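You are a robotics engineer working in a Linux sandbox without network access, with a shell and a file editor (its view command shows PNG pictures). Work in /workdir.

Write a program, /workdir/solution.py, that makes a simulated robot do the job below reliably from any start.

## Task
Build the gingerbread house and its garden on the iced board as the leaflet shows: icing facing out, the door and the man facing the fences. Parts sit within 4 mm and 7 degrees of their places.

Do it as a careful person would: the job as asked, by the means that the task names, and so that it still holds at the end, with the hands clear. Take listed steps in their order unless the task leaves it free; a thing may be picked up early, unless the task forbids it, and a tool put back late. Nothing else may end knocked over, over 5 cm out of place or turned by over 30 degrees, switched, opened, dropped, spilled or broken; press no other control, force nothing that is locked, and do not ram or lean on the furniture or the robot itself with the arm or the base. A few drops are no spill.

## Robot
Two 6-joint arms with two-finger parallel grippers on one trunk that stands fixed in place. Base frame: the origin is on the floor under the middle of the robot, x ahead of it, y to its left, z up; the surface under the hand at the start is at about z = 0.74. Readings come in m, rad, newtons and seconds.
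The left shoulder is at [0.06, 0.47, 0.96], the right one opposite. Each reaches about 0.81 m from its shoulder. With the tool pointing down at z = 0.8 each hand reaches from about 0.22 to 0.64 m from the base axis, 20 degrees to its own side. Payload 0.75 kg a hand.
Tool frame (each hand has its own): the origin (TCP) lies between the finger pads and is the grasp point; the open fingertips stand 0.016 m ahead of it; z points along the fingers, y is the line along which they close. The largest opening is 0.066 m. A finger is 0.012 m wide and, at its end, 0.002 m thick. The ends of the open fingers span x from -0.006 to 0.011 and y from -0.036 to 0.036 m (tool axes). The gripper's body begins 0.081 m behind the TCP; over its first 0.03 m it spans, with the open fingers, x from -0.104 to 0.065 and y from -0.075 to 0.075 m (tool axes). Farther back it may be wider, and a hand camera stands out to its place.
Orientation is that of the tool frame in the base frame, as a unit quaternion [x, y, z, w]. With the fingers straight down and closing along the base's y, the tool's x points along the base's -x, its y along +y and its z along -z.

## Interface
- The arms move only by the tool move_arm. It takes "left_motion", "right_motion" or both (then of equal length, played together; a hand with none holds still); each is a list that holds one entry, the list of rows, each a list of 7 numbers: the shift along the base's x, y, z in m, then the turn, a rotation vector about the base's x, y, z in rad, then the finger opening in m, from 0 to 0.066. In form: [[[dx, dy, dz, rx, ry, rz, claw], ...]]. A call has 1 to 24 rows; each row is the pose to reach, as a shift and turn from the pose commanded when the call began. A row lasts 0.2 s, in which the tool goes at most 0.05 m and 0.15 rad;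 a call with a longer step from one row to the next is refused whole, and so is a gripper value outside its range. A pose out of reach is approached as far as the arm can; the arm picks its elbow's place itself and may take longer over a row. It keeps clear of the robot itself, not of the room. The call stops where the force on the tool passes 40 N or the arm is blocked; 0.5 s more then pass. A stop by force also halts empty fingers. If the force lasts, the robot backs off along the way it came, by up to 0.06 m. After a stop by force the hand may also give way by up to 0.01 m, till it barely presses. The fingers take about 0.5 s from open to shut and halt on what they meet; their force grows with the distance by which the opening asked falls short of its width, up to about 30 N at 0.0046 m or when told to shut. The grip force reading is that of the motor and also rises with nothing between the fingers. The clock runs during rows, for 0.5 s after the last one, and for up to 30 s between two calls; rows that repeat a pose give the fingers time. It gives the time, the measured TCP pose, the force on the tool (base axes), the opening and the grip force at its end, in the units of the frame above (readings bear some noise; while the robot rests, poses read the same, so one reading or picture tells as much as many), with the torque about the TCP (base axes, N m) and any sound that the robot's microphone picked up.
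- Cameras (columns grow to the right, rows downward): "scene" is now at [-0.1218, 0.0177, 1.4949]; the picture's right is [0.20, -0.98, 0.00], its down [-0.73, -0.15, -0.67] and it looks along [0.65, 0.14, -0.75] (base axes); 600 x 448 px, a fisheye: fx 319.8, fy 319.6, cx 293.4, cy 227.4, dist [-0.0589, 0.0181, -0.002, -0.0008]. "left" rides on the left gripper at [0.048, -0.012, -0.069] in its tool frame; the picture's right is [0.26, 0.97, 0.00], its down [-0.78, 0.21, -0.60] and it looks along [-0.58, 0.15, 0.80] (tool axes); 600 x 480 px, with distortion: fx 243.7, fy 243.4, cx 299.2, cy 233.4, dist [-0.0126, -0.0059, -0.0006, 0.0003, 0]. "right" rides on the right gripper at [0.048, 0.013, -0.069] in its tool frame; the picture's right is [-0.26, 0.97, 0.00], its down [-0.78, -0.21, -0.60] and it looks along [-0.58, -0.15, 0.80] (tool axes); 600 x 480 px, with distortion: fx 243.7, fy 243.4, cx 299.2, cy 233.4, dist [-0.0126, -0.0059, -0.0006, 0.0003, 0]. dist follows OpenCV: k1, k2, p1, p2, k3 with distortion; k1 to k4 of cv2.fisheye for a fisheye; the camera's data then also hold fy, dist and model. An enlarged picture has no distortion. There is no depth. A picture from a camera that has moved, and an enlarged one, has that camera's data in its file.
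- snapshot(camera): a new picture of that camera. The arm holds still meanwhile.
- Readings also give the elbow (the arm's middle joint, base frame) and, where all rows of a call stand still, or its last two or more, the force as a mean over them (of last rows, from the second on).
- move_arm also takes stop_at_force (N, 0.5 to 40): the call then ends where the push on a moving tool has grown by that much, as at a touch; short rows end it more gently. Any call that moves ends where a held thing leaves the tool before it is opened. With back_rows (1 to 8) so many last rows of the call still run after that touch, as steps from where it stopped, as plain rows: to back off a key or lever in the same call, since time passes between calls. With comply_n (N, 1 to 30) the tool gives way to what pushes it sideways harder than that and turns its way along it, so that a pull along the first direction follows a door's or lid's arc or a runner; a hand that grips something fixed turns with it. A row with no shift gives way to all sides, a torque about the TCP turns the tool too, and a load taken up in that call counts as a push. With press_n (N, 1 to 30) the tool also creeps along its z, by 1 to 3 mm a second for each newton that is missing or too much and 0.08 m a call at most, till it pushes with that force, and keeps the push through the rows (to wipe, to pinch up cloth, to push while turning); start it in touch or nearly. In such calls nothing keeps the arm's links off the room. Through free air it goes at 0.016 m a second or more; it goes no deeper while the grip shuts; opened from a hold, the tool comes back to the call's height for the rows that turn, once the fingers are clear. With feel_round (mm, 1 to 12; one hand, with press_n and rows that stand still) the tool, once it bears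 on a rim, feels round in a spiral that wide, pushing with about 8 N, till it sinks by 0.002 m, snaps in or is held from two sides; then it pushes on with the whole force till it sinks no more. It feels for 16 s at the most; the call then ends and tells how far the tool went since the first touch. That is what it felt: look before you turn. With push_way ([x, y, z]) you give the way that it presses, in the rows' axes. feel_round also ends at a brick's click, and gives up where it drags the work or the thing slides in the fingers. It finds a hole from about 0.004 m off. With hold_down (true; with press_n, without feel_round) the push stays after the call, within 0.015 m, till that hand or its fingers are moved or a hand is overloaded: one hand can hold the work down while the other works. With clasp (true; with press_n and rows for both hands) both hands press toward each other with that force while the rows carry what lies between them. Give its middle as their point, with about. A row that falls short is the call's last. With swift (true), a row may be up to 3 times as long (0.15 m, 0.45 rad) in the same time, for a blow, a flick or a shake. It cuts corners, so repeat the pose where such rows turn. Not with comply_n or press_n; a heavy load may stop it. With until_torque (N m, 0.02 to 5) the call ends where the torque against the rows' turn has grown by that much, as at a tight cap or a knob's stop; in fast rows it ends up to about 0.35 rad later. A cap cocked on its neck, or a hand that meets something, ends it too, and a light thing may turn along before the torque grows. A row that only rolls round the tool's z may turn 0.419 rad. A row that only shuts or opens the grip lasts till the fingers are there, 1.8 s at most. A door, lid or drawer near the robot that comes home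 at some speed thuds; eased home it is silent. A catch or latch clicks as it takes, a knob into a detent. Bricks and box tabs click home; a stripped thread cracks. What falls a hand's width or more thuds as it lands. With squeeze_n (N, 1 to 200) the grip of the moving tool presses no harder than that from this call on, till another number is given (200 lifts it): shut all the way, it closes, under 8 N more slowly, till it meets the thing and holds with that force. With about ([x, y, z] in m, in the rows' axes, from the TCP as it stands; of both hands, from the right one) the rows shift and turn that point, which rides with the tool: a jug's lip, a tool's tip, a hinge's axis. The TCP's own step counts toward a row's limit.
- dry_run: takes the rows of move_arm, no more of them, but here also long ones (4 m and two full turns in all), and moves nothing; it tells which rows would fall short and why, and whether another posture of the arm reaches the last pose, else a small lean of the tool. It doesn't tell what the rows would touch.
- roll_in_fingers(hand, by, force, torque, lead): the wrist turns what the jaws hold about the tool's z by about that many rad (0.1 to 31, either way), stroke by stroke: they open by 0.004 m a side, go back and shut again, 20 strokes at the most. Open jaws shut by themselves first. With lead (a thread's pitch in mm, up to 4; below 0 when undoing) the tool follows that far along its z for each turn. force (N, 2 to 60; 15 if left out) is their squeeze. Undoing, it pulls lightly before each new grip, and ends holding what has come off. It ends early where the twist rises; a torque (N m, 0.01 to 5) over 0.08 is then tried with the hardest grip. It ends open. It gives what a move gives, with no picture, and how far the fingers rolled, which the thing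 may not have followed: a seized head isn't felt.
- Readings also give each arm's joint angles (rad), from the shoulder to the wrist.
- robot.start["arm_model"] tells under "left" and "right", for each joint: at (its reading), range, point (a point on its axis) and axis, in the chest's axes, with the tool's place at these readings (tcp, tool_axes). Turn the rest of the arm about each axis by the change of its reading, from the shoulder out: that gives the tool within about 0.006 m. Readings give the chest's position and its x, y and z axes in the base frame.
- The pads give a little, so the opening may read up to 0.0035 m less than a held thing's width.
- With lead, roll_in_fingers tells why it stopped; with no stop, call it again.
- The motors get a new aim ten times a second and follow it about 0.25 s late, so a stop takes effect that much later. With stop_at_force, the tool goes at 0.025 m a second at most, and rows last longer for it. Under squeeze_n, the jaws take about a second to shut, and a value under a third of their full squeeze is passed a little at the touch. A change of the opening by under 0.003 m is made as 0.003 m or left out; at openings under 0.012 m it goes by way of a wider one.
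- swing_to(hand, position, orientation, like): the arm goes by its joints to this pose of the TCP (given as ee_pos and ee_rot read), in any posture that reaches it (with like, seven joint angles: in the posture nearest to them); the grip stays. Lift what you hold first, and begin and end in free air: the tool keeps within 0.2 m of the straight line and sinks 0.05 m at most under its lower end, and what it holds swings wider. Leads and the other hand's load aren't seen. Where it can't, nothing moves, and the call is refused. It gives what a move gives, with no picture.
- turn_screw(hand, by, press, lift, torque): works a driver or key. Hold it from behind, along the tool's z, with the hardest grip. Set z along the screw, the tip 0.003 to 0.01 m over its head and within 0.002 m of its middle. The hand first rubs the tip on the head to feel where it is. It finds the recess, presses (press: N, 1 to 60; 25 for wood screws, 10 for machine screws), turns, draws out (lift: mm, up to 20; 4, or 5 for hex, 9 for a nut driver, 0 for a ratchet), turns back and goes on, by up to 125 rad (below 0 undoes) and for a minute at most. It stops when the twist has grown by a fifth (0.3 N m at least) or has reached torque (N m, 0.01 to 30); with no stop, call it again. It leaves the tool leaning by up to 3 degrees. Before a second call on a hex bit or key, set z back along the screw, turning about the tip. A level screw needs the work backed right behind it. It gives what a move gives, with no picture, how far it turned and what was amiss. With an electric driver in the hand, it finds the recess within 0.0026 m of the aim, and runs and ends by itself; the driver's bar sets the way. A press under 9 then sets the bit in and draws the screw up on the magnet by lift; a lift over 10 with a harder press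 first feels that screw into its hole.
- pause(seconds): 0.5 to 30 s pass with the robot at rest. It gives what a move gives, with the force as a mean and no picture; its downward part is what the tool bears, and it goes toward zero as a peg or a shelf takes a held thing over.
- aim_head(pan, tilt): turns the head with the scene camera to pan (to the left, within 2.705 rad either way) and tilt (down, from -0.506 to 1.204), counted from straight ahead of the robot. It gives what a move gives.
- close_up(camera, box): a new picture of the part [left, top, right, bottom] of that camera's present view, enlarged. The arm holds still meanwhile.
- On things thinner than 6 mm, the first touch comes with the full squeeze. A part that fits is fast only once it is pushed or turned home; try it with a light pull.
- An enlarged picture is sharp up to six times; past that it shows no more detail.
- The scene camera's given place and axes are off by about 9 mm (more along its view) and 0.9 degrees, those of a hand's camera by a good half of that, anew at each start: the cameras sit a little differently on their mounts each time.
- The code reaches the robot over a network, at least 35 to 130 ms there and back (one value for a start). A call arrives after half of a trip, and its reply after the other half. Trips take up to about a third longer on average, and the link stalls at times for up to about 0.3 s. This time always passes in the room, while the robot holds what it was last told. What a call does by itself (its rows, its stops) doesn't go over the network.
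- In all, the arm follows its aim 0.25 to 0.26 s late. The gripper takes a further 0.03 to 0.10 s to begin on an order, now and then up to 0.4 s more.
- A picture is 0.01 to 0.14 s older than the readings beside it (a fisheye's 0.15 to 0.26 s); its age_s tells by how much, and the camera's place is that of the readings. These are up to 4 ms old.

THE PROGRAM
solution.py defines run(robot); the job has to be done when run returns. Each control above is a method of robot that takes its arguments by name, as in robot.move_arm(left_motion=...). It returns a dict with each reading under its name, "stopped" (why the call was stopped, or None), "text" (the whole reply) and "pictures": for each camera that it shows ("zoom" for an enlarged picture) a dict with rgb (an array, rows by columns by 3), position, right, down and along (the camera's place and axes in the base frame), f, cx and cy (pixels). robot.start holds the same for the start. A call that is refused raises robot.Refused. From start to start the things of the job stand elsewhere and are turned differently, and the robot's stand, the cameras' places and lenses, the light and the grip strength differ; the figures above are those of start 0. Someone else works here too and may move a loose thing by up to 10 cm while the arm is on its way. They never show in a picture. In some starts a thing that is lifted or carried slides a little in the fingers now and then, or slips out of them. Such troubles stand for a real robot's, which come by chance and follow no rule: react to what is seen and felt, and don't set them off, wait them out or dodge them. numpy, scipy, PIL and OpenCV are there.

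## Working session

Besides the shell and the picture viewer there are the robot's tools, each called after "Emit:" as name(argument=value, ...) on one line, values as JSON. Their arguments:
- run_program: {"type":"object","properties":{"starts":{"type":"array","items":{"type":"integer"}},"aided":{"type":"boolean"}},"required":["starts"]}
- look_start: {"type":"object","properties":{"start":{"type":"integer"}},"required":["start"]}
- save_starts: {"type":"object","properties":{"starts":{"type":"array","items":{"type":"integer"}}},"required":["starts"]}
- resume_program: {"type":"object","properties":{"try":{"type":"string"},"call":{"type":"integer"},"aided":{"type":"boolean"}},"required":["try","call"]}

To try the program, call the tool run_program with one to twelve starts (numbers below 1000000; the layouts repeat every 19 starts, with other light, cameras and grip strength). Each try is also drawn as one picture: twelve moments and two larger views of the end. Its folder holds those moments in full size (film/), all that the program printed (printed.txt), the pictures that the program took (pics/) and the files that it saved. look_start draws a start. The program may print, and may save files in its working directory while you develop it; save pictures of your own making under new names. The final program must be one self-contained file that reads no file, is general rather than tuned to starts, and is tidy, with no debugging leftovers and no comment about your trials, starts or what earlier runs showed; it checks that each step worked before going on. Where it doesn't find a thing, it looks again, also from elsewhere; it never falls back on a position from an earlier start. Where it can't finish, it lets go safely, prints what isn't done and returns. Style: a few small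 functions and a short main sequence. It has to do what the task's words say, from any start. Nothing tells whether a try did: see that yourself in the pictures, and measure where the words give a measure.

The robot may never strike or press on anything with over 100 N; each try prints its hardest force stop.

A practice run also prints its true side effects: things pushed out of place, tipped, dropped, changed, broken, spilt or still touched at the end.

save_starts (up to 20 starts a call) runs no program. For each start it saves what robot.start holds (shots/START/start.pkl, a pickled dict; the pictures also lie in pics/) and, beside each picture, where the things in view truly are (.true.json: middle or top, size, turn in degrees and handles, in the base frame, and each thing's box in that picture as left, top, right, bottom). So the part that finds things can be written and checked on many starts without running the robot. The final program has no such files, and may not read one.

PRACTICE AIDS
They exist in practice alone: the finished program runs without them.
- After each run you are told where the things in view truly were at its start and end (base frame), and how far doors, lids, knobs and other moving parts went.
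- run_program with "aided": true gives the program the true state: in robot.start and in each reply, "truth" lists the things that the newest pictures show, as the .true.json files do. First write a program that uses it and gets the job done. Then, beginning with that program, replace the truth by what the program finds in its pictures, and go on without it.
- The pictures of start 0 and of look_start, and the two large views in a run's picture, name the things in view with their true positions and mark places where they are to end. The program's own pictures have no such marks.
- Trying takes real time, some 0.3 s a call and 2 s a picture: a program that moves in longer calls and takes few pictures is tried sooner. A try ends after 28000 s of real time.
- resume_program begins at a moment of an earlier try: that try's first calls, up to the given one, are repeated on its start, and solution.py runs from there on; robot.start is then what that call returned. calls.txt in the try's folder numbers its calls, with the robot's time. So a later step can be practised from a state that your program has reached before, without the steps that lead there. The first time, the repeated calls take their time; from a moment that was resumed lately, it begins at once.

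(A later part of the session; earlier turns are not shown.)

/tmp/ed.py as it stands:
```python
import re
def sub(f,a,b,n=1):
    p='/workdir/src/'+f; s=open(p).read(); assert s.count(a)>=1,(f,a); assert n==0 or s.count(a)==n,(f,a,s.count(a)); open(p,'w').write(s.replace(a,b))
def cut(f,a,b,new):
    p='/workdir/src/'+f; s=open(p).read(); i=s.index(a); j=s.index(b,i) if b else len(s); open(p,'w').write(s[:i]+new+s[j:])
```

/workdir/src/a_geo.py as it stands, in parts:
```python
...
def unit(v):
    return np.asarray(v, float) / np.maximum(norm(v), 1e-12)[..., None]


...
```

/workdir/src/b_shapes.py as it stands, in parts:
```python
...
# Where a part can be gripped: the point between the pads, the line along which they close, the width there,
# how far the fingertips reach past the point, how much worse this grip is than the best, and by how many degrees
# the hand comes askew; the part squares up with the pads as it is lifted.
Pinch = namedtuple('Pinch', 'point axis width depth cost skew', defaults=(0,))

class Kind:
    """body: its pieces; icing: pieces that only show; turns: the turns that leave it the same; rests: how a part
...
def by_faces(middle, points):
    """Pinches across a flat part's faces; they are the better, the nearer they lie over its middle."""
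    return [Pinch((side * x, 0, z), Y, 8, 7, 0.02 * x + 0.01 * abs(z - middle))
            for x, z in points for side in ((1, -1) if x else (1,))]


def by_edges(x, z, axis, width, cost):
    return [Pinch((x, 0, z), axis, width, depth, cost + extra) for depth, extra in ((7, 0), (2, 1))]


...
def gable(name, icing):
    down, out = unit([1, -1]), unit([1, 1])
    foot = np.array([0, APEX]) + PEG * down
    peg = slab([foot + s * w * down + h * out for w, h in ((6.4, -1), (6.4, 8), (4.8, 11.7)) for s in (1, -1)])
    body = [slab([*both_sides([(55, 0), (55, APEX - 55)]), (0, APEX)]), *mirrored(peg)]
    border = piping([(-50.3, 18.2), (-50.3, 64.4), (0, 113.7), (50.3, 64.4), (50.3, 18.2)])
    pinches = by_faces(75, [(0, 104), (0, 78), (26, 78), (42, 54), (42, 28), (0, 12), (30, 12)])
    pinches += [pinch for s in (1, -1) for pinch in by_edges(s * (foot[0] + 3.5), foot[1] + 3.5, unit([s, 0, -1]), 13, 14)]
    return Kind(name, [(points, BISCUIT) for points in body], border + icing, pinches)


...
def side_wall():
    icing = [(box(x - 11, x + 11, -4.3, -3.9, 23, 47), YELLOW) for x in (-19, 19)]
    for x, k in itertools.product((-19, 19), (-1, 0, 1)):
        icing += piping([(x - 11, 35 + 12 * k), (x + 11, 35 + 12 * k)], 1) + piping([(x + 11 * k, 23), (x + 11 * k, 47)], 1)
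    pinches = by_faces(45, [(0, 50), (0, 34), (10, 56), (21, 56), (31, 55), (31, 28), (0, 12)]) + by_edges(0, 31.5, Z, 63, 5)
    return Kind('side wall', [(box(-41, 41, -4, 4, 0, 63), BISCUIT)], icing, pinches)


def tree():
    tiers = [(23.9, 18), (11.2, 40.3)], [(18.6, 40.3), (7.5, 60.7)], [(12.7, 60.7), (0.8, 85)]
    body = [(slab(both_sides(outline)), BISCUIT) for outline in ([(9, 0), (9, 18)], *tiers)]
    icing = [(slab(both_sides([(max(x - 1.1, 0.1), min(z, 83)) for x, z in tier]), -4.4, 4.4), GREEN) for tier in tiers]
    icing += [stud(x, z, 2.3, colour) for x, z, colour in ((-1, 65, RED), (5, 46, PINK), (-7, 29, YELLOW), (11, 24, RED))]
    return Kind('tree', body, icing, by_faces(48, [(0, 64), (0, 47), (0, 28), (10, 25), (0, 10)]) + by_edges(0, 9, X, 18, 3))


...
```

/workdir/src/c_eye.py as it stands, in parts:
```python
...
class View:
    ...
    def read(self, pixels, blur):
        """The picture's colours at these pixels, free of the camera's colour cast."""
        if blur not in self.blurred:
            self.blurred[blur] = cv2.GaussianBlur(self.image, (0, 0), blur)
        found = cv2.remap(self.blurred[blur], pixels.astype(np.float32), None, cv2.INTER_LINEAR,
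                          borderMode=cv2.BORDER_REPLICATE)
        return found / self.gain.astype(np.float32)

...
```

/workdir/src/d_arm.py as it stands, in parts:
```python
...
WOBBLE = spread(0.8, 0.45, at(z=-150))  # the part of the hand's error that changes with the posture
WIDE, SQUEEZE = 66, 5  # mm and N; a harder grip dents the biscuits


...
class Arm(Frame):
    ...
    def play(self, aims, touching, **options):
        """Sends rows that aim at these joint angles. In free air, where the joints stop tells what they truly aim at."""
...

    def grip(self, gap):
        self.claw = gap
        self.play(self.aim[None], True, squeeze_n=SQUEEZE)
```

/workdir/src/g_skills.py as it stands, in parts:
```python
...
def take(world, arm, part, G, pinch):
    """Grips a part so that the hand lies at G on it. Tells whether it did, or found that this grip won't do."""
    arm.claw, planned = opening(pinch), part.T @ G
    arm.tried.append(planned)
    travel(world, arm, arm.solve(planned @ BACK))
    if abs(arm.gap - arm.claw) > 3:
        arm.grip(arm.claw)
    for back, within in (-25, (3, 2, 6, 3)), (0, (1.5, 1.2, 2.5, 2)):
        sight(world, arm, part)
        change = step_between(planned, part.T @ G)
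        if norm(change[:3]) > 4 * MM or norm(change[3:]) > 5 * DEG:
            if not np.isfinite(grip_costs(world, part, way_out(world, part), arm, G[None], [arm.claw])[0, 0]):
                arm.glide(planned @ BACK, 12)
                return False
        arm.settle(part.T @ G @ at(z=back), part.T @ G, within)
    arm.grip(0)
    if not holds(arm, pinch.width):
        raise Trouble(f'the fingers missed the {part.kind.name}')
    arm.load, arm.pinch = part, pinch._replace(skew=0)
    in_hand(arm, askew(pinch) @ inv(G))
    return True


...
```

```bash
cd /workdir; cat dev/t52.py; echo ------; cat dev/x5.py; echo -----; cat dev/t53.py; echo ----; cat dev/mock.py; echo ---; cat dev/wrap.py; cat dev/keep.py
```

```text
# why a fallen part has no grip: RUN:START:CK:NAME
import sys
args=sys.argv[1:]; __name__='x'; exec(open('/workdir/dev/ana.py').read())
def fallen(a):
    r,s,n,name=a.split(':'); G=load(r+':'+s); w=_loads(G['cks'][int(n)][1])
    for arm in w.arms: arm.q=arm.home.copy(); arm.correct(0); arm.load=None
    return w,next(t for t in w.things if t.kind.name.startswith(name) and t.parent is None and (t.kind is not ROOF))
for a in args:
    w,part=fallen(a); g=grips_of(part.kind); way=way_out(w,part); print(a,part.T[:3,3],'up',part.T[:3,2],'normal',part.T[:3,1])
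    for arm in w.arms:
        hands=(part.T@part.kind.turns[:,None]@g.poses).reshape(-1,4,4); P=g.pinches*len(part.kind.turns); gaps=np.tile(g.gaps,len(part.kind.turns))
        c=grip_costs(w,part,way,arm,g.poses,g.gaps).ravel()
        q=arm.solve(np.array([hands,hands@BACK,*(T@inv(part.T)@hands for T in way[1:])])); ok=np.isfinite(strain(q).max(0))
        rows=[]
        for k in np.flatnonzero(ok):
            r=[room_of(arm,q[j,k,None],gaps[k],w.obstacles(part),0.02)[0]/MM for j in range(len(q))]
            rows.append((min(r[0],r[1]-5),k,r))
        print('  ',arm.name,'reach',ok.sum(),'free',np.isfinite(c).sum(),'%.1f'%c.min())
        for m,k,r in sorted(rows,key=lambda x:-x[0])[:3]: print('     ',np.round(P[k].point),'w',P[k].width,'d',P[k].depth,'z',hands[k][:3,2],np.round(r,1))
------
def _part(w,i):
    place=list(itertools.chain(*STEPS))[i]
    return min((p for p in w.things if p.kind is place.kind and p.parent is not w.board),key=lambda p:norm(p.T[:3,3]-(w.board.T@place.local)[:3,3])),place
def _peek(w,part,tag):
    w.picture(w.scene,corners(part),0.1); c=middle_of(part)
    ts=[t for t in _G['truth'] or () if t['name'].endswith(part.kind.name)]
    arm=w.holder(part)
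    _say('PEEK',tag,'believed',(c/MM).round(),'tilt %.0f'%(np.arccos(part.T[2,2])/DEG),'true',[(np.round(np.array(t['centre'])/MM),{k:v for k,v in t.items() if 'tilt' in k or 'turn' in k or 'lean' in k}) for t in sorted(ts,key=lambda t:norm(t['centre']-c))[:1]],arm and round(arm.gap,1))
def _topple(w,arm,part,tilt,seed):
    reach=part.kind.core.radius; spots=np.array([pose(s) for s in table_spots(w.table,0.02,0.7*reach+0.01)])
    disc=Solid([(lathe(0,0,[(0.9*reach/MM,2),(0.9*reach/MM,30)],12),CLOTH)])
    spots=spots[clearance(disc,spots,w.obstacles(part)[1:],0.02)>5*MM]
    spots=spots[np.argsort(np.abs(norm(spots[:,:2,3]-arm.shoulder[:2,3])-0.42))[:6]]
    poses=np.array([s@S@at(0,np.sign(tilt)*part.kind.core.centre[2]/MM,14)@turn(0,tilt*DEG) for s in spots for S in SPINS])
    q=arm.solve(poses@inv(part.local)); q=q[strain(q)<1.5]; q=q[room_of(arm,q,arm.gap,w.obstacles(part),0.03,part)>0.008]
    travel(w,arm,q[np.random.default_rng(seed).integers(len(q))])
def _drop(w,arm):
    arm.grip(30); arm.gap=0; arm.claw=30
    part=arm.load; put_loose(part,part.T); part.known,arm.load=False,None
    arm.note(arm.robot.pause(seconds=1)); arm.glide(arm.hand.T@at(z=-40),14)
def _first_pick(w,i):
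    part,place=_part(w,i)
    if place.kind is ROOF: place=YARD
    for _ in range(3):
        step=plan(w,part,place); attempt(step[0],w,*step[1:])
        if w.holder(part): return part,place,w.holder(part)
    raise Trouble('no first pick')
def _job_peg(w,i,squeeze,phi,tilt,along=0):
    global SQUEEZE
    part,place,arm=_first_pick(w,i); _topple(w,arm,part,tilt,i+squeeze); _drop(w,arm); recover(w,part); _peek(w,part,'lying')
    up=np.sign(part.T[2,1]); options=[]
    for s,flip,f,a in itertools.product((1,-1),(1,-1),(phi,phi-12,phi+12),(5.5,7)):
        out,slope=unit([s,0,1]),unit([s,0,-1]); pinch=Pinch(APEX*Z+PEG*slope+a*out,slope,13,2.5,0)
        G=pose(pinch.point*MM,axes(-np.cos(f*DEG)*out-np.sin(f*DEG)*up*Y,flip*slope))@inv(pads(pinch))
        C,p=apply(part.T,[(-s*0.055,-up*0.004,0),pinch.point*MM]); axis=unit(np.cross(p-C,Z)); rest=np.pi/2-np.arcsin(unit(p-C)[2])
        Ts=[pose(C)@pose(R=rot(axis*rest*k/6))@pose(-C)@part.T for k in range(7)]; Ts.append(at(z=30)@Ts[-1])
        way=np.array([pose(apply(T,pinch.point*MM),rot(axis*rest*along*min(k,6)/6))@pose(-p)@part.T for k,T in enumerate(Ts)])
        for b in w.arms: options.append((grip_costs(w,part,way,b,G[None],np.array([22]))[0,0]+0.1*abs(f-phi)+a+9*(not fits(part.kind,G[None],22)[0]),b,G,pinch,way,Ts,f,a))
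    cost,arm,G,pinch,way,Ts,f,a=min(options,key=lambda o:o[0]); _say('peg option',round(cost,1),arm.name,f,a)
    if not np.isfinite(cost): raise Trouble('no peg grip')
    SQUEEZE=squeeze; T0=part.T
    try:
        park(w,arm.other)
        if not take(w,arm,part,G,pinch): raise Trouble('no take')
        _peek(w,part,'gripped'); shift=part.T@inv(T0); local=part.local
        for k in range(1,8):
            arm.glide(shift@way[k]@inv(local),6,True); in_hand(arm,inv(arm.hand.T)@shift@Ts[k],3)
            if k in (1,3,6,7): _peek(w,part,'arc %d'%k)
        seen=check_load(w,arm); _peek(w,part,'checked %s'%seen)
        if not seen[0]: examine(w,arm); _peek(w,part,'examined')
        else:
            H=at(z=40)@arm.hand.T; arm.glide(H,8,True)
            for angle in 20,40,60:
                for sign in ((1,-1) if angle==20 else (sign,)):
                    q=arm.solve(H@turn(1,sign*np.array([angle,60])*DEG))
                    if np.isfinite(strain(q)).all() and room_of(arm,q,13,w.obstacles(part),0.02).min()>0.01: break
                else: break
                arm.glide(H@turn(1,sign*angle*DEG),8,True); _peek(w,part,'tilt %d'%angle)
            check_load(w,arm); _peek(w,part,'checked')
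    finally: SQUEEZE=5
    fill(w,place); _peek(w,part,'filled')
def _job_drop(w,i,tilt=None):
    part,place,arm=_first_pick(w,i)
    if tilt is None: arm.glide(at(12,20*arm.side,20)@arm.hand.T,8,True)
    else: _topple(w,arm,part,tilt,i)
    _drop(w,arm); recover(w,part); _peek(w,part,'lying'); fill(w,place); _peek(w,part,'filled')
def _job_dent(w,i,squeeze):
    global SQUEEZE
    part,place=_part(w,i); step=plan(w,part,place); parent,local=part.parent,part.local; SQUEEZE=squeeze
    try:
        if take(w,*step[1:]): step[1].robot.pause(seconds=3); lay(part,parent,local,0.5); let_go(step[1]); _say('squeezed',part.kind.name,squeeze)
    finally: SQUEEZE=5
    park(w,*w.arms)
def _job_fill(w,i):
    place=list(itertools.chain(*STEPS))[i]; fill(w,place); _say('misfit',min(misfit(w,p,place) for p in w.things))
def _main(robot):
    w=World(robot); get_ready(w)
    key=min(_KEYS,key=lambda k:norm(np.array(_KEYS[k])-np.concatenate([t.T[:2,3] for t in (w.board,*w.stands[:2])])))
    _say('layout',key,'unknown',[t.kind.name for t in w.things if not t.known]); _jobs(w,key)
def _jobs(w,key):
    for name,*a in _JOBS[key]:
        _G['tr']=0
        if _G['n']>_G.get('maxn',330): break
        try: _say('JOB',name,*a); globals()['_job_'+name](w,*a)
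        except (_Skip,Trouble) as e:
            _say('SKIP',name,*a,e); _G['tr']=-3
            try: clear_hands(w)
            except (_Skip,Trouble): return
            if any(arm.load for arm in w.arms): return
-----
import sys,collections
args=sys.argv[1:]; __name__='x'; exec(open('/workdir/dev/ana.py').read())
cnt=collections.Counter()
for R in sorted(os.listdir('/workdir/runs')):
    if R[:3] not in args: continue
    G=load(R); ms=[m for m in G['meas'] if m['held']]
    for a,b in zip(ms,ms[1:]):
        if a['cam']=='scene' and b['cam']!='scene' and b['n']==a['n']+1:
            cnt[a['r'],b['r']]+=1
            if a['r'] is False or (a['r'] is None and b['r'] is False):
                t=truth_of(b,b['T']); e=norm(apply(b['T'],_KINDS[b['name']].core.centre)-t['centre'])/MM if t else -1
                print(R[1:3]+':'+R[9:],a['n'],a['name'][:6],'%.2f/%d'%a['fits'][-1][:2],b['r'],'%.2f/%d'%b['fits'][-1][:2],'err %.0f'%e,end=' | ')
print(cnt)
----
exec(open('/workdir/dev/lib.py').read())
def layouts():
    L={}
    for line in open('/workdir/lay.txt'):
        if line.startswith('START'): cur=L.setdefault(int(line.split()[1]),[]); continue
        m=re.match(r'\s+([a-z ]+?)\s+(\[.*?\]) (\[.*?\]) (\S+) (\S+) ',line)
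        cur.append((m[1],np.array(eval(m[2])),float(m[4]),float(m[5])))
    return L
LAY=layouts(); _D=pickle.load(open('/workdir/dev/lolly.pkl','rb'))
class R:
    class Refused(Exception): pass
def mock_world(k):
    r=R(); r.start=pickle.load(open(f'/workdir/shots/{k}/start.pkl','rb'))
    w=World(r); w.scene.put(None,at(-120,0,1490),0)
    for s in w.stands: s.known=False
    roofs=[t for t in w.loose if t.kind is ROOF]
    for name,c,yaw,tilt in LAY[k]:
        flat=pose([*c[:2],TABLE])@at(yaw=yaw)
        if name=='iced board':
            w.board.put(None,flat,0); w.leaflet.put(None,flat@at(0,220),0)
            w.table=Solid([(box(c[0]/MM-200,c[0]/MM+520,c[1]/MM-650,c[1]/MM+650,715,740),CLOTH)])
        if name=='wall stand': w.stands[0].put(None,flat,0)
        if name=='gingerbread door gable' and not w.stands[0].known: w.stands[0].put(None,flat@at(0,-35),0)
        if name=='gingerbread man' and not w.stands[1].known: w.stands[1].put(None,flat,0)
        if name=='trimmings stand': w.stands[1].put(None,flat,0)
        if name=='candy stick': w.stands[2].put(None,flat,0)
        if name=='gingerbread roof': roofs.pop().put(None,flat,0)
        if 'lollipop' in name:
            t=next(t for t in w.loose if t.kind.name==name)
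            t.put(None,pose(c)@at(yaw=_D.get((k,name),yaw-90)+90)@turn(0,tilt*DEG)@pose(-t.kind.core.centre),0)
    for a in w.arms: a.q=a.home.copy(); a.correct(0)
    return w
ROWS=[0]
def _drive(self,path,wait,touching=False):
    ROWS[0]+=len(path)+wait+2.5
    self.q=np.array(path[-1]); self.correct(0)
def _grip(self,gap):
    ROWS[0]+=7; self.claw=gap; self.gap=gap if gap else self._w
Arm.drive=_drive; Arm.grip=_grip
LOOKS=[0]
def look(w,c,*a,**k): LOOKS[0]+=1; return [True]*len(a)
def find(w,t):
    if not t.known: raise SystemExit
    park(w,*w.arms)
    if t.parent is None and not t.kind.steady and not peer_at(w,middle_of(t)): print('NOPEER',end=' ')
_take=take
def take(w,arm,part,G,pinch):
    arm._w=pinch.width; arm.gap=opening(pinch)
    return _take(w,arm,part,G,pinch)
_plan=plan
def describe(step):
    if not step: return 'NOGRIP'
    f,arm,part=step[:3]; s=f'{f.__name__[:4]}:{arm.name[0]}'
    if f.__name__ in('pick_up','hand_over'):
        p=step[-1]; G=step[-2]; s+=f'({p.point[0]:.0f},{p.point[2]:.0f},w{p.width:.0f}'+(f',s{p.skew})' if p.skew else ')')
    else: s+=('%.0f'%(np.arccos(step[3].lean[2,2])/DEG) if any(step[3].local is p.local for p in itertools.chain(*STEPS)) else 'YARD' if step[3].local is YARD.local else 'TABLE')+f'(z{(w.board.T@step[3].local@step[4]@inv(part.local))[2,2]:.1f})'
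    return s
def plan(w,part,place):
    t=time.time(); step=_plan(w,part,place); print(describe(step)+(f'[{time.time()-t:.0f}s]' if time.time()-t>3 else ''),end=' ',flush=True); return step
_route=route
def route(w,arm,goal):
    t=time.time()
    try: r=_route(w,arm,goal)
    except Trouble:
        obs=w.obstacles(arm.load,arms=[arm.other]); print('ROUTEFAIL',arm.q,goal,room_of(arm,np.array([arm.q,goal]),arm.gap if arm.load else max(arm.gap,arm.claw),obs,0.03,arm.load)/MM,arm.other.q); raise SystemExit
    if time.time()-t>1.5 or len(r)>3: print('{route %d %.0fs}'%(len(r),time.time()-t),end=' ')
    return r
if __name__=='__main__':
  for k in map(int,sys.argv[1:]):
    w=mock_world(k); t0=time.time(); ROWS[0]=LOOKS[0]=0
    print('== layout',k,'unknown:',[t.kind.name for t in w.things if not t.known])
    for place in itertools.chain(*STEPS):
        if not any(t.known and t.kind is place.kind and all(misfit(w,t,o)>1 for o in itertools.chain(*STEPS)) for t in w.things): continue
        print(place.kind.name[:6].upper(),end=' ')
        try: fill(w,place)
        except Trouble as e: print('FAILED',e); break
    print('  time %.0f s, sim %.0f s, looks %d'%(time.time()-t0,ROWS[0]*0.2,LOOKS[0]))
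---
_G=dict(calls=[],meas=[],cks={},notes=[],n=0,truth=None,t=0)
def _say(*a): print('[%d]'%_G['n'],*a); _G['notes'].append((_G['n'],' '.join(map(str,a))))
class _Robot:
    def __init__(s,r): s.r=r; s.start=r.start; s.Refused=r.Refused
    def __getattr__(s,name):
        def call(**kw):
            _G['n']+=1
            try: o=getattr(s.r,name)(**kw)
            except s.Refused as e: _G['calls'].append((_G['n'],name,kw,dict(refused=str(e)))); raise
            _G['truth']=o.get('truth',_G['truth']); _G['t']=o.get('time',_G['t'])
            _G['calls'].append((_G['n'],name,kw,{k:({c:{a:b for a,b in p.items() if a!='rgb'} for c,p in v.items()} if k=='pictures' else v) for k,v in o.items()}))
            return o
        return call
def _name(t): return t.kind.name if t.kind else 'fingers'
_picture=World.picture
def _pic(w,*a,**k):
    v=_picture(w,*a,**k); v.n=_G['n']; return v
World.picture=_pic
_measure=measure
def measure(w,view,thing,*a,**k):
    before=_dumps((w,view.__class__,{x:y for x,y in view.__dict__.items() if x not in('blurred','solids')},thing,a,k)) if _G.get('full',1) else None
    _G['fits']=[]; t0=time.process_time(); T0=thing.T.copy()
    r=_measure(w,view,thing,*a,**k)
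    _G['meas'].append(dict(n=view.n,name=_name(thing),cam=view.camera.name,r=r,fits=list(_G['fits']),before=before,T0=T0,T=thing.T.copy(),camT=view.camera.T.copy(),
        board=w.board.T.copy(),truth=_G['truth'],cpu=time.process_time()-t0,held=bool(w.holder(thing))))
    return r
_fit=fit
def fit(*a,**k):
    m=_fit(*a,**k); _G.setdefault('fits',[]).append((m.share,m.count,m.twist)); return m
def _ck(w,tag): _G['cks'][_G['n']]=(tag,_dumps(w))
_plan=plan
def plan(w,part,place):
    _ck(w,'plan '+part.kind.name); step=_plan(w,part,place)
    if step: _G['notes'].append((_G['n'],'%s %s %s'%(step[0].__name__,step[1].name,part.kind.name)))
    return step
_get_ready=get_ready
def get_ready(w):
    _G['w']=w
    if not _G.get('resumed'): _get_ready(w); _ck(w,'ready')
_World=World
_run=run
def _main(robot): _run(robot)
def _resume(run_dir,n):
    _G.update(resumed=pickle.load(open(f'/workdir/runs/{run_dir}/log.pkl','rb'))['cks'][n][1],n=n) if isinstance(run_dir,str) else _G.update(resumed=base64.b64decode(run_dir),n=n)
def World(robot):
    return _loads(_G['resumed'],robot) if _G.get('resumed') else _World(robot)
_print=print
def print(*a):
    _print(*((('[%d]'%_G['n'],) if not str(a[0]).startswith('[') else ())+a))
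    if not str(a[0]).startswith('['):
        _G['notes'].append((_G['n'],'!! '+' '.join(map(str,a)))); _G['total']=_G.get('total',0)+1
        if _G['total']>_G.get('maxtotal',9): raise KeyboardInterrupt
def run(robot):
    t0=time.time(); np.set_printoptions(precision=2,suppress=True,linewidth=200)
    _G['start']={k:v for k,v in robot.start.items() if k!='pictures'}
    try: _main(_Robot(robot))
    except KeyboardInterrupt: _print('too many troubles')
    except BaseException: _print(traceback.format_exc()[-700:])
    w=_G.pop('w',None)
    if w: _ck(w,'end')
    _print('calls %d sim %.0f s real %.0f s cpu %.0f s'%(_G['n'],_G['t'],time.time()-t0,time.process_time()))
    pickle.dump(_G,open('log.pkl','wb'))
import pickle, time, traceback, io, zlib, base64
_KINDS={k.name:k for k in (BOARD,LEAFLET,DOOR,WINDOW,SIDE,TREE,MAN,FENCE,ROOF,CANDY,RED_LOLLY,YELLOW_LOLLY,*STANDS)}
_REG={**{('K',n):k for n,k in _KINDS.items()},**{('L',n):k.look for n,k in _KINDS.items()},**{('C',n):k.core for n,k in _KINDS.items()},
      ('S','G'):GROUND,('S','T'):TRUNK,('S','F'):FOREARM,('S','U'):UPPER_ARM}
_IDS={id(v):k for k,v in _REG.items()}
_CLS={c.__name__:c for c in (World,Frame,Arm,Belief,Solid,View,Pinch,Place,Match)}
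class _P(pickle.Pickler):
    def persistent_id(s,o):
        if type(o).__name__=='_Robot': return ('R',)
        if isinstance(o,type) and _CLS.get(o.__name__) is o: return ('T',o.__name__)
        if isinstance(o,np.ndarray) and o.ndim==3 and o.shape[2]==3 and o.size>100000: return ('I',o.shape)
        return _IDS.get(id(o))
    def reducer_override(s,o):
        if _CLS.get(type(o).__name__) is type(o):
            if isinstance(o,tuple): return tuple.__new__,(type(o),tuple(o))
            return object.__new__,(type(o),),o.__dict__
        return NotImplemented
def _dumps(o):
    b=io.BytesIO(); _P(b).dump(o); return zlib.compress(b.getvalue(),1)
def _loads(b,robot=None):
    class U(pickle.Unpickler):
        def persistent_load(s,k):
            return robot if k[0]=='R' else _CLS[k[1]] if k[0]=='T' else np.zeros(k[1],np.uint8) if k[0]=='I' else _REG[k]
    return U(io.BytesIO(zlib.decompress(b))).load()
```

```bash
cd /workdir; sed -n 1,242p src/a_geo.py | grep -n "^def \|^class \|^    def \|\"\"\"" | cut -c1-190; sed -n 150,356p src/c_eye.py
```

```text
1:"""Builds the gingerbread house and its garden.
6:"""
25:class Trouble(Exception):
26:    """A step didn't go as planned."""
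31:def norm(v):
35:def unit(v):
39:def rot(v):
43:def rotvec(R):
47:def pose(p=(0, 0, 0), R=np.eye(3)):
53:def at(x=0, y=0, z=0, yaw=0):
54:    """A pose given in mm and degrees."""
58:def turn(axis, angles):
59:    """The poses that are turned by these angles about the axis 0, 1 or 2."""
67:def inv(T):
71:def apply(T, points):
72:    """Points carried by a pose, or by each of a row of poses."""
76:def axes(z, y):
77:    """The axes with this z, and with y as near to this y as can be."""
83:def nudge(twist):
87:def twist_of(T):
91:def adjoint(T):
92:    """Carries a twist from the frame T into the frame that T is given in."""
97:def spread(mm, degrees, T=HERE):
98:    """The covariance of a twist that has these standard deviations in the frame T."""
103:def step_between(A, B):
104:    """The shift and the turn, in the base's axes, that lead from one pose to another."""
108:def blend(A, B, share):
115:class Solid:
116:    def __init__(self, pieces):
117:        """pieces: pairs of corner points in mm and a colour."""
137:    def points(self):
138:        """Points strewn along the edges."""
145:    def skin(self):
146:        """Points strewn over the surface; their normals, as long as their shares of it are large; their colours."""
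155:    def cast(self, eye, rays):
156:        """For rays from the eye: how far along them the solid is hit, and the normal and colour there."""
181:    def lines(self, eye):
182:        """The edges that can show from the eye: outlines of the pieces, and creases that face it."""
187:    def distance(self, points, within):
188:        """A lower bound of each point's distance from the solid, worked out up to `within`."""
205:def clearance(solid, poses, others, within, room=None):
206:    """How near a solid comes to the others (solid, pose) at each of its poses, or the lesser `room` known."""
219:def box(x0, x1, y0, y1, z0, z1):
223:def slab(outline, y0=-4, y1=4):
224:    """A convex outline (x, z), drawn out along y."""
228:def arc(x, y, r, start=0, end=360, n=16):
232:def lathe(x, y, profile, n=20):
233:    """A convex profile (radius, z), turned about the upright through x, y."""
237:def both_sides(outline):
241:def mirrored(points):
        step = ((seen[1] - seen[0]) @ unit(self.wanted).astype(np.float32).swapaxes(1, 2)).max(2)
        if self.pale.any():
            step = np.where(self.pale, norm(seen[1] - seen[0]), step)
        miss = sum(tint_miss(seen[k], self.sides[:, k], self.sides[:, 1 - k]) for k in (0, 1)) if self.kind else 0
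        return step, np.clip(step / np.where(self.pale, 35, 0.45 * norm(self.wanted[:, :1])), 0, 1) * np.exp(-miss)

    def edges(self, reach):
        """Each mark's three likeliest edges along its normal: their offsets, in lengths of the normal, and their worth."""
        t = np.arange(-reach - 1, reach + 2.0)
        step, worth = self.likeness(self.pixels[:, None] + t[:, None] * self.normals[:, None], 0.6)
        left, mid, right = step[:, :-2], step[:, 1:-1], step[:, 2:]
        worth = np.where((mid > left) & (mid >= right) & (mid > 9), worth[:, 1:-1], 0)
        offsets = t[1:-1] + np.clip(0.5 * (left - right) / np.minimum(left - 2 * mid + right, -1e-6), -0.5, 0.5)
        order = np.argsort(-worth, axis=1)[:, :3]
        return np.take_along_axis(offsets, order, 1), np.take_along_axis(worth, order, 1)


def rough_fit(outline, prior):
    """Slides an outline over the picture as far as the prior allows, coarse to fine; returns the best twist."""
    root = np.linalg.cholesky(prior)
    _, sizes, modes = np.linalg.svd((outline.flow @ root).reshape(-1, 6) / np.sqrt(len(outline.flow)), full_matrices=False)
    moves = (outline.drift @ root @ modes.T).transpose(0, 2, 1).astype(np.float32)

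    def value_of(trials, blur):
        pixels = outline.view.project(outline.seen[:, None].astype(np.float32) + trials.astype(np.float32) @ moves)
        return outline.trust @ outline.likeness(pixels, blur)[1] * (1 - 0.012 * (trials ** 2).sum(1))

    def search(start, free, reach, blur):
        steps = [np.arange(-(n := int(min(reach, 3.3 * s) / (1.3 * blur))), n + 1) * 1.3 * blur / s if k in free else [0]
                 for k, s in enumerate(sizes + 1e-9)]
        trials = start + np.array(list(itertools.product(*steps)))
        trials = trials[norm(trials) < max(3.6, norm(start) + 0.5)]
        return trials, np.concatenate([value_of(batch, blur) for batch in np.array_split(trials, len(trials) // 2000 + 1)])

    coarse = int(np.clip(sizes[0] / 5, 1, 8))
    trials, worth = search(np.zeros(6), (0, 1, 2) if sizes[2] > 1.5 * coarse else (0, 1), 30 * coarse, coarse)
    rivals = []
    while len(rivals) < 4 and (worth.max() > 0 or not rivals):
        best = trials[worth.argmax()] if rivals else np.zeros(6)
        worth[norm((trials - best) * sizes) < 3 * coarse] = 0
        for blur in sorted({coarse, (coarse + 1) // 2, (coarse + 3) // 4, 1}, reverse=True):
            for free in (0, 1, 2), (3, 4, 5), (0, 1, 2):
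                near, value = search(best, free, 4 * blur, blur)
                best = near[value.argmax()]
        rivals.append((value.max(), tuple(best)))
    return root @ modes.T @ max(rivals)[1]


def fit(view, thing, T, prior):
    """Fits a thing to the picture, from the pose T on. The match holds the twist from there, the information about
    it and its pull, the share of the marks that were found, their number, and the outline's size in pixels.
    A seventh unknown is how far the blur shifts all edges toward their darker sides."""
    outline, stiffness = Outline(view, thing, T, 160), block_diag(inv(prior), 1 / 0.6 ** 2)
    x = rough = np.r_[rough_fit(outline, prior) if len(outline.points) >= 15 else np.zeros(6), 0]
    for reach, widths in (8, (4, 3, 2, 1.5)), (4, (1.5, 1, 0.8)), (3, (0.8, 0.7)):
        if reach > 3:
            outline = Outline(view, thing, T @ nudge(x[:6]), 450)
        if len(outline.points) < 15:
            return Match(x[:6], np.zeros((6, 6)), np.zeros(6), 0.0, len(outline.points), 0.0, 0.0)
        outline.move(T @ nudge(x[:6]))
        lengths, darker = norm(outline.normals)[:, None], np.tanh((outline.sides[:, 0] - outline.sides[:, 1]).sum(1) / 150)
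        J = np.c_[np.einsum('ij,ijk->ik', outline.normals / lengths, outline.flow), darker] / lengths
        offsets, worth = outline.edges(reach)
        offsets, change = offsets - x[6] * J[:, 6:], np.zeros(7)
        say = outline.trust / np.maximum(1, outline.trust.sum() * (1 / 70 + (0.3 * GRAIN / outline.span) ** 2))
        for width in np.repeat(widths, 2):
            miss = offsets - (J @ change)[:, None]
            weight = worth / (1 + (miss / width) ** 2) ** 2
            pick = np.arange(len(J)), weight.argmax(1)
            weighted = J.T * weight[pick] * say / max(1, width) ** 2
            information = weighted @ J
            change = np.linalg.solve(information + stiffness, weighted @ offsets[pick] - stiffness @ (x - rough))
        pull = weighted @ offsets[pick] + information @ x
        x = np.r_[twist_of(nudge(x[:6]) @ nudge(change[:6])), x[6] + change[6]]
    drop = np.c_[np.eye(6), -information[:6, 6] / (information + stiffness)[6, 6]]
    found = (np.abs(miss[pick]) < 1.3) & (worth[pick] > 0.15)
    return Match(x[:6], drop @ information[:, :6], drop @ pull, np.average(found, weights=outline.trust), len(found),
                 norm(outline.pixels.std(0)), outline.length)


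class Search:
    """Seeks a group of solids (solid, pose within the group) among the colours that nothing known explains."""

    def __init__(self, view, group, step):
        self.view, self.group, self.step, pixels = view, group, step, view.grid(step)
        self.radius = max(solid.radius for solid, _ in group)
        self.palette = 0.9 * np.unique(np.vstack([solid.colours for solid, _ in group]), axis=0)
        self.depth, expected, _ = view.expect(pixels)
        seen, leaflets = view.read(pixels, 0.4 * step), [item for item in view.solids.values() if item[0] is LEAFLET.look]
        printed = render(leaflets, view.T[:3, 3], view.rays(pixels).reshape(-1, 3))[0].reshape(self.depth.shape)
        usual = np.where(printed <= self.depth.clip(max=8), 1, alike(seen, expected))
        if any(solid is CANDY.look for solid, _ in group):
            seen = without_stripes(seen)
        self.gains = alike(seen[..., None, :], self.palette) - usual[..., None]

    def cells(self, points):
        """The rows and columns of the grid in which points show, and whether they do."""
        local = apply(inv(self.view.T), points)
        index = (self.view.project(local) / self.step).round().astype(int)
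        inside = index.clip(0, np.array(self.depth.shape[::-1]) - 1)
        u, v = inside[..., 0], inside[..., 1]
        return v, u, (u == index[..., 0]) & (v == index[..., 1]) & (self.depth[v, u] > local[..., 2] - 25 * MM)

    def explains(self, T, shifts, n):
        """How much the group explains at the pose T with each of these shifts: in all, and of what shows of it.
        It is sampled by n x n rays."""
        eye, middle = self.view.T[:3, 3], apply(T @ self.group[0][1], self.group[0][0].centre)
        across = np.linspace(-1.1, 1.1, n) * self.radius
        offsets = np.stack(np.meshgrid(across, across), -1).reshape(-1, 2) @ axes(middle - eye, self.view.T[:3, 1])[:, :2].T
        rays = middle - eye + offsets
        depth, colour, _ = render([(solid, T @ local) for solid, local in self.group], eye, rays)
        v, u, shown = self.cells((eye + rays * depth[:, None])[depth < 9] + shifts[:, None])
        gain = (self.gains[v, u, alike(colour[depth < 9, None], self.palette).argmax(1)] * shown).sum(1)
        return gain, gain / (shown.sum(1) + 3)

    def covers(self, poses):
        """How much a lone solid explains at each of many poses, as a share of its surface."""
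        points, normals, colours = self.group[0][0].skin
        sights = apply(inv(poses), self.view.T[None, :3, 3]) - points
        distances = norm(sights)
        areas = np.einsum('ijk,jk->ij', sights, normals).clip(0) * distances.mean() ** 2 / distances ** 3
        v, u, shown = self.cells(apply(poses, points))
        return (self.gains[v, u, alike(colours[:, None], self.palette).argmax(1)] * shown * areas).mean(1)

    def blobs(self, table):
        """Points on the table and on what stands on it that show a lone solid's main colours, the likeliest first."""
        shares = np.bincount(alike(self.group[0][0].skin[2][:, None], self.palette).argmax(1), minlength=len(self.palette))
        points = self.view.T[:3, 3] + self.view.rays(self.view.grid(self.step)) * (self.depth[..., None] - 8 * MM)
        gains = (self.gains.clip(0) @ shares / shares.max()) * (np.abs(points[..., 2] - TABLE) < 0.17) * (inland(table, points) > 0)
        hints = cv2.GaussianBlur(gains, (0, 0), 0.25 * self.radius * self.view.f / self.depth.clip(max=1).mean() / self.step)
        while hints.max() > 0.1:
            yield (spot := points.reshape(-1, 3)[hints.argmax()])
            hints[norm(np.cross(points - spot, unit(spot - self.view.T[:3, 3]))) < 1.3 * self.radius] = 0

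    def spots(self, table):
        """The likeliest spots on the table for a group that stands level."""
        spots = table_spots(table, self.radius / 6)
        v, u, shown = self.cells(spots + 10 * MM * Z)
        blur = 0.4 * self.radius * self.view.f / norm(spots.mean(0) - self.view.T[:3, 3]) / self.step
        hints = [cv2.GaussianBlur(gain.clip(0.2), (0, 0), blur)[v, u] * shown for gain in self.gains.transpose(2, 0, 1)]
        spots = spots[np.unique([np.argsort(-hint)[:500] for hint in hints])]
        middle = spots.mean(0)
        gain = np.max([self.explains(pose(middle) @ S, spots - middle, 26)[0] for S in SPINS], 0)
        while gain.max() > 2:
            yield (spot := spots[gain.argmax()])
            gain[norm(spots - spot) < 0.8 * self.radius] = 0

    def poses(self, spot):
        """The likeliest poses near a spot for a group that stands level."""
        def best(poses, reach, n):
            shifts = np.stack(np.meshgrid(*[np.linspace(-reach, reach, n) * self.radius] * 2, [0]), -1).reshape(-1, 3)
            found = [(T, *self.explains(T, shifts, 40)) for T in poses]
            return sorted(((gain[k], share[k], pose(shifts[k]) @ T) for T, gain, share in found for k in [gain.argmax()]),
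                          key=lambda item: -item[0])

        fine = [best(T @ turn(2, np.arange(-9, 10, 3) * DEG), 0.12, 9)[0] for *_, T in best(pose(spot) @ SPINS, 0.6, 13)[:5]]
        fine.sort(key=lambda item: -item[0])
        return [T for gain, share, T in fine[:3] if gain > 0.8 * fine[0][0] and share > 0.22]


def likely_poses(searches, kind, spot):
    """The poses near a spot, turned in any way, in which a part best explains several views."""
    def scatter(poses, count, mm, degrees):
        moves = np.tile(HERE, (len(poses), count, 1, 1))
        moves[..., :3, 3] = chance.normal(0, mm * MM, (len(poses), count, 3))
        moves[..., :3, :3] = Rotation.from_rotvec(chance.normal(0, degrees * DEG, (len(poses) * count, 3))).as_matrix().reshape(-1, count, 3, 3)
        moves[:, 0] = HERE
        trials = (poses[:, None] @ middle @ moves @ inv(middle)).reshape(-1, 4, 4)
        trials[:, 2, 3] += (TABLE - 3 * MM - apply(trials, kind.core.points)[..., 2].min(1)).clip(0)
        return trials, sum(search.covers(trials) for search in searches)

    chance, size = np.random.default_rng(0), kind.look.radius / MM
    middle = at(z=BALL) if kind in LOLLIES else pose(kind.look.skin[0].mean(0))
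    for mm in size * np.array([0.6, 0.25, 0.1, 0.04]):
        poses, worth = scatter((pose(spot) @ inv(middle))[None], 3000, mm, 180)
        best = np.argsort(-worth)[:40]
        poses = poses[best]
        spot = np.average((poses @ middle)[:, :3, 3], 0, worth[best].clip(1e-6))
    for scale in 0.8 ** np.arange(10):
        poses[-3:] = [poses[0] @ middle @ turn(axis, np.pi) @ inv(middle) for axis in range(3)]
        trials, worth = scatter(poses, 50, 0.12 * size * scale, 14 * scale)
        best = worth.reshape(-1, 50).argmax(1) + 50 * np.arange(len(poses))
        poses, worth = trials[best[np.argsort(-worth[best])]], np.sort(worth[best])[::-1]
    found = []
    for T in poses[worth > max(0.8 * worth[0], 0.04)]:
        if all(angle_between(kind, T, other) > 20 * DEG for other in found):
            found.append(T)
    return found[:5]


def angle_between(kind, A, B):
    """The least angle between two poses of a part."""
    offsets = inv(A @ kind.turns) @ B
    return np.arccos((offsets[:, 2, 2] if kind.round else (np.trace(offsets, axis1=1, axis2=2) - 2) / 2).max().clip(-1, 1))


def inland(table, points):
    """How far inside the table's edge points lie."""
    sides = table.planes[np.abs(table.planes[:, 2]) < 0.5]
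    return -(points @ sides[:, :3].T + sides[:, 3]).max(-1)


def table_spots(table, spacing, margin=0.0):
    """A grid of spots on the table's top that lie `margin` inside its edge."""
    grid = [np.arange(table.low[0, k] + 0.3 * spacing, table.high[0, k], spacing) for k in (0, 1)]
    spots = np.stack(np.meshgrid(*grid, [TABLE]), -1).reshape(-1, 3)
    return spots[inland(table, spots) > margin]
```

```bash
cd /workdir; cat > /tmp/e1.py <<'EOF'
exec(open('/tmp/ed.py').read())
sub('b_shapes.py','''# how far the fingertips reach past the point, how much worse this grip is than the best, and by how many degrees
# the hand comes askew; the part squares up with the pads as it is lifted.
Pinch = namedtuple('Pinch', 'point axis width depth cost skew', defaults=(0,))''','''# how far the fingertips reach past the point, how much worse this grip is than the best, by how many degrees
# the hand comes askew (the part squares up with the pads as it is lifted), and the force, which mustn't dent it.
Pinch = namedtuple('Pinch', 'point axis width depth cost skew squeeze', defaults=(0, 5))''')
sub('b_shapes.py','''    pinches += [pinch for s in (1, -1) for pinch in by_edges(s * (foot[0] + 3.5), foot[1] + 3.5, unit([s, 0, -1]), 13, 14)]
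''','''    pinches += [Pinch((s * (foot[0] + h), 0, foot[1] + h), unit([s, 0, -1]), 13, depth, cost, squeeze=10)
                for s in (1, -1) for h, depth, cost in ((3.5, 7, 8), (3.5, 2.5, 7.5), (5, 2.5, 8))]
''')
sub('b_shapes.py','''(31, 28), (0, 12)]) + by_edges(0, 31.5, Z, 63, 5)
''','''(31, 28), (0, 12)])
    pinches += [pinch for x in (0, 25, -25) for pinch in by_edges(x, 31.5, Z, 63, 5 + abs(x) / 8)]
''')
sub('b_shapes.py','''    return Kind('tree', body, icing, by_faces(48, [(0, 64), (0, 47), (0, 28), (10, 25), (0, 10)]) + by_edges(0, 9, X, 18, 3))
''','''    pinches = by_faces(48, [(0, 64), (0, 47), (0, 28), (10, 25), (0, 10)]) + by_edges(0, 9, X, 18, 3) + by_edges(0, 41, X, 36, 5)
    return Kind('tree', body, icing, pinches)
''')
sub('d_arm.py','''WIDE, SQUEEZE = 66, 5  # mm and N; a harder grip dents the biscuits
''','''WIDE = 66
''')
sub('d_arm.py','''    def grip(self, gap):
        self.claw = gap
        self.play(self.aim[None], True, squeeze_n=SQUEEZE)''','''    def grip(self, gap, squeeze=5):
        self.claw = gap
        self.play(self.aim[None], True, squeeze_n=squeeze)''')
sub('g_skills.py','    arm.grip(0)\n','    arm.grip(0, pinch.squeeze)\n')
EOF
python /tmp/e1.py; sed -i 's/def _grip(self,gap):/def _grip(self,gap,squeeze=5):/' dev/mock.py; timeout 500 python dev/t52.py 16:97:157:window 16:110:97:side 16:98:104:tree 16:107:90:door 16:113:95:door 16:113:118:window 14:52:416:door 2>&1 | cut -c1-170
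```

```text
16:97:157:window [0.56 0.13 0.77] up [-1.    0.05 -0.01] normal [-0.01  0.    1.  ]
   left reach 54 free 3 1.4
      [-39.   0.  92.] w 13 d 2.5 z [ 0.19 -0.19 -0.96] [ 3.8 20.  16.2 20. ]
      [-39.   0.  92.] w 13 d 2.5 z [ 0.19 -0.19 -0.96] [ 3.8 20.  16.2 20. ]
      [39.  0. 92.] w 13 d 2.5 z [ 0.21  0.17 -0.96] [ 1.8 17.9  7.7 18.1]
   right reach 6 free 0 inf
      [39.  0. 92.] w 13 d 2.5 z [ 0.53  0.47 -0.7 ] [-4.6 -1.4 -5.   9.6]
      [39.  0. 92.] w 13 d 2.5 z [ 0.53  0.47 -0.7 ] [-4.6 -1.4 -9.1  4.8]
      [39.  0. 92.] w 13 d 2.5 z [ 0.38  0.33 -0.86] [-6.5  8.6  0.6 15. ]
16:110:97:side [0.41 0.15 0.75] up [ 0.88 -0.01  0.48] normal [ 0.48 -0.01 -0.88]
   left reach 76 free 0 inf
      [ 0.  0. 32.] w 63 d 2 z [ 0.42  0.5  -0.76] [-2.8 16.  -7.1 -4.5]
      [25.  0. 32.] w 63 d 2 z [ 0.47  0.25 -0.85] [-3.3 20.  -5.1 -3.1]
      [25.  0. 32.] w 63 d 7 z [ 0.47  0.25 -0.85] [-4.4 19.1 -5.  -3.6]
   right reach 3 free 0 inf
      [ 0.  0. 32.] w 63 d 2 z [ 0.42  0.5  -0.76] [-2.8 16.  -7.1 -4.5]
      [ 0.  0. 32.] w 63 d 2 z [ 0.42  0.5  -0.76] [-4.7 15.5 -7.1 -4.9]
      [25.  0. 32.] w 63 d 7 z [ 0.25  0.86 -0.44] [-24.9  -7.4 -16.8  -9.6]
16:98:104:tree [ 0.6  -0.33  0.75] up [ 0.21 -0.98 -0.07] normal [ 0.25 -0.01  0.97]
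   left reach 0 free 0 inf
   right reach 58 free 0 inf
      [ 0  0 10] w 8 d 7 z [ 0.92 -0.3  -0.25] [-12.   -7.1  -9.5  -6.6]
      [ 0  0 10] w 8 d 7 z [ 0.92 -0.3  -0.25] [-11.4  -7.1 -25.1  -6.2]
      [-10   0  25] w 8 d 7 z [ 0.82 -0.54 -0.22] [-12.   -7.2 -25.3  -8.1]
16:107:90:door [0.64 0.53 0.74] up [ 0.23 -0.97  0.  ] normal [-0.  0.  1.]
   left reach 38 free 2 3.1
      [-39.   0.  92.] w 13 d 2.5 z [ 0.14  0.22 -0.97] [ 1.4 20.  18.4 20. ]
      [-39.   0.  92.] w 13 d 2.5 z [ 0.14  0.22 -0.97] [ 1.2 20.  18.2 20. ]
      [-39.   0.  92.] w 13 d 2.5 z [ 0.26  0.42 -0.87] [ 0.5 20.  17.5 20. ]
   right reach 0 free 0 inf
16:113:95:door [0.62 0.46 0.74] up [-0.08 -1.    0.  ] normal [-0.  0.  1.]
   left reach 47 free 0 inf
      [-37.   0.  90.] w 13 d 2.5 z [ 0.74  0.62 -0.26] [-7.5 -6.4 -7.8 -8.8]
      [-39.   0.  92.] w 13 d 2.5 z [ 0.2   0.16 -0.97] [-11.5  -3.2 -15.3  -7.5]
      [-39.   0.  92.] w 13 d 2.5 z [ 0.74  0.62 -0.26] [-7.5 -7.1 -8.1 -7.4]
   right reach 0 free 0 inf
16:113:118:window [0.76 0.57 0.74] up [-1.   -0.03  0.  ] normal [0. 0. 1.]
   left reach 23 free 3 3.7
      [39.  0. 92.] w 13 d 2.5 z [ 0.18  0.19 -0.97] [ 1.6 20.  18.6 20. ]
      [-39.   0.  92.] w 13 d 2.5 z [ 0.19 -0.18 -0.97] [ 1.5 20.  18.5 20. ]
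      [39.  0. 92.] w 13 d 2.5 z [ 0.18  0.19 -0.97] [ 1.5 20.  18.5 20. ]
   right reach 0 free 0 inf
14:52:416:door [0.54 0.12 0.77] up [ 0.95 -0.29 -0.12] normal [-0.03  0.3  -0.95]
   left reach 33 free 0 inf
      [-30   0  12] w 8 d 7 z [-0.06 -0.95 -0.3 ] [ -6.8  -1.8 -12.7  -0.7]
      [-30   0  12] w 8 d 7 z [-0.06 -0.95 -0.3 ] [ -6.8  -1.5 -12.   -0.8]
      [-42   0  54] w 8 d 7 z [ 0.2  -0.93 -0.3 ] [ -7.6  -2.9 -17.   -2.2]
   right reach 0 free 0 inf
```

```bash
cd /workdir; cat dev/t49.py | head -30; ls runs | cut -c1-3 | uniq -c | tr '\n' ' '; timeout 500 python dev/t49.py 2>&1 | cut -c1-220 | tail -30; sed -n 47,56p src/a_geo.py; sed -n 205,216p src/a_geo.py
```

```text
import sys
__name__='x'
exec(open('/workdir/dev/ana.py').read())
for R in sorted(os.listdir('/workdir/runs')):
    if not os.path.exists('/workdir/runs/'+R+'/log.pkl'): continue
    try: G=load(R)
    except Exception as e: print(R,'?'); continue
    ev=[]
    for n,f,kw,o in G['calls']:
        if f=='move_arm' and o.get('stopped'):
            last=[t for k,t in G['notes'] if k<n and not t.startswith('!!')][-1:]
            picks=sum(t.startswith('pick_up') for k,t in G['notes'] if k<n)
            ev.append((n,round(o['time']),picks,last,o['stopped'][8:50]))
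    ev+=[(k,t) for k,t in G['notes'] if 'left the hand' in t]
    print(R,len(G['calls']),'picks',sum(t.startswith('pick_up') for k,t in G['notes']),*ev) if ev else print(R[1:3]+':'+R[9:],sum(t.startswith('pick_up') for k,t in G['notes']),end='; ')
      1 002       1 003      12 004       1 005       4 006       4 007       3 008       1 009       4 010       8 011      10 012       2 013      12 014      12 015      12 016 005_start18 ?
006_start12 ?
006_start13 ?
006_start4 ?
006_start8 ?
07:0 0; 07:13 0; 07:8 0; 07:9 0; 08:12 1; 08:13 1; 08:8 1; 09:12 0; 10:12 6; 10:13 5; 10:15 5; 10:4 18; 11:31 2; 11:32 4; 11:33 2; 11:38 0; 11:42 0; 11:43 4; 11:46 4; 11:49 1; 12:34 16; 12:35 14; 12:36 11; 12:39 15; 12:4
12:45 15; 012_start47 423 picks 2 (70, 143, 1, ['hand_over left window gable'], 'in row 1 (left hand): the held thing left ') (75, '!! the window gable has left the hand')
12:48 17; 13:61 2; 13:66 1; 14:37 18; 014_start50 746 picks 16 (164, 373, 2, ['pick_up left door gable'], 'in row 7 (left hand): the held thing left ')
14:51 16; 014_start52 448 picks 2 (404, 1007, 2, ['put_down left door gable'], 'in row 6 (left hand): the held thing left ')
14:57 17; 14:59 14; 14:62 16; 14:64 4; 14:65 10; 14:68 15; 14:80 15; 14:85 15; 16:102 5; 016_start103 125 picks 1 (124, 298, 1, ["PEEK checked [False] believed [711. 569. 855.] tilt 46 true [(array([744., 588., 870.]), {
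16:104 4; 016_start107 141 picks 2 (135, 'SKIP peg 0 5 75 -35 0.3 the window gable has left the hand') (137, '!! the window gable has left the hand') (138, '!! the window gable has left the hand') (139, '!! the window ga
16:108 4; 16:110 5; 16:111 3; 16:113 2; 16:96 6; 16:97 5; 16:98 6; 16:99 3; 
def pose(p=(0, 0, 0), R=np.eye(3)):
    T = np.eye(4)
    T[:3, :3], T[:3, 3] = R, p
    return T


def at(x=0, y=0, z=0, yaw=0):
    """A pose given in mm and degrees."""
    return pose(np.array([x, y, z]) * MM, rot(Z * yaw * DEG))

def clearance(solid, poses, others, within, room=None):
    """How near a solid comes to the others (solid, pose) at each of its poses, or the lesser `room` known."""
    room = np.full(len(poses), float(within)) if room is None else room.copy()
    for other, T in others:
        local = inv(T) @ poses
        reach = solid.radius + within
        near = np.flatnonzero((other.distance(apply(local, [solid.centre])[:, 0], reach) < reach) & (room > 0))
        for batch in np.array_split(near, len(near) // 100 + 1) if len(near) else ():
            for a, b, between in (solid, other, local[batch]), (other, solid, inv(local[batch])):
                gaps = b.distance(apply(between, a.points).reshape(-1, 3), within)
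                room[batch] = np.minimum(room[batch], gaps.reshape(len(batch), -1).min(1))
    return room
```

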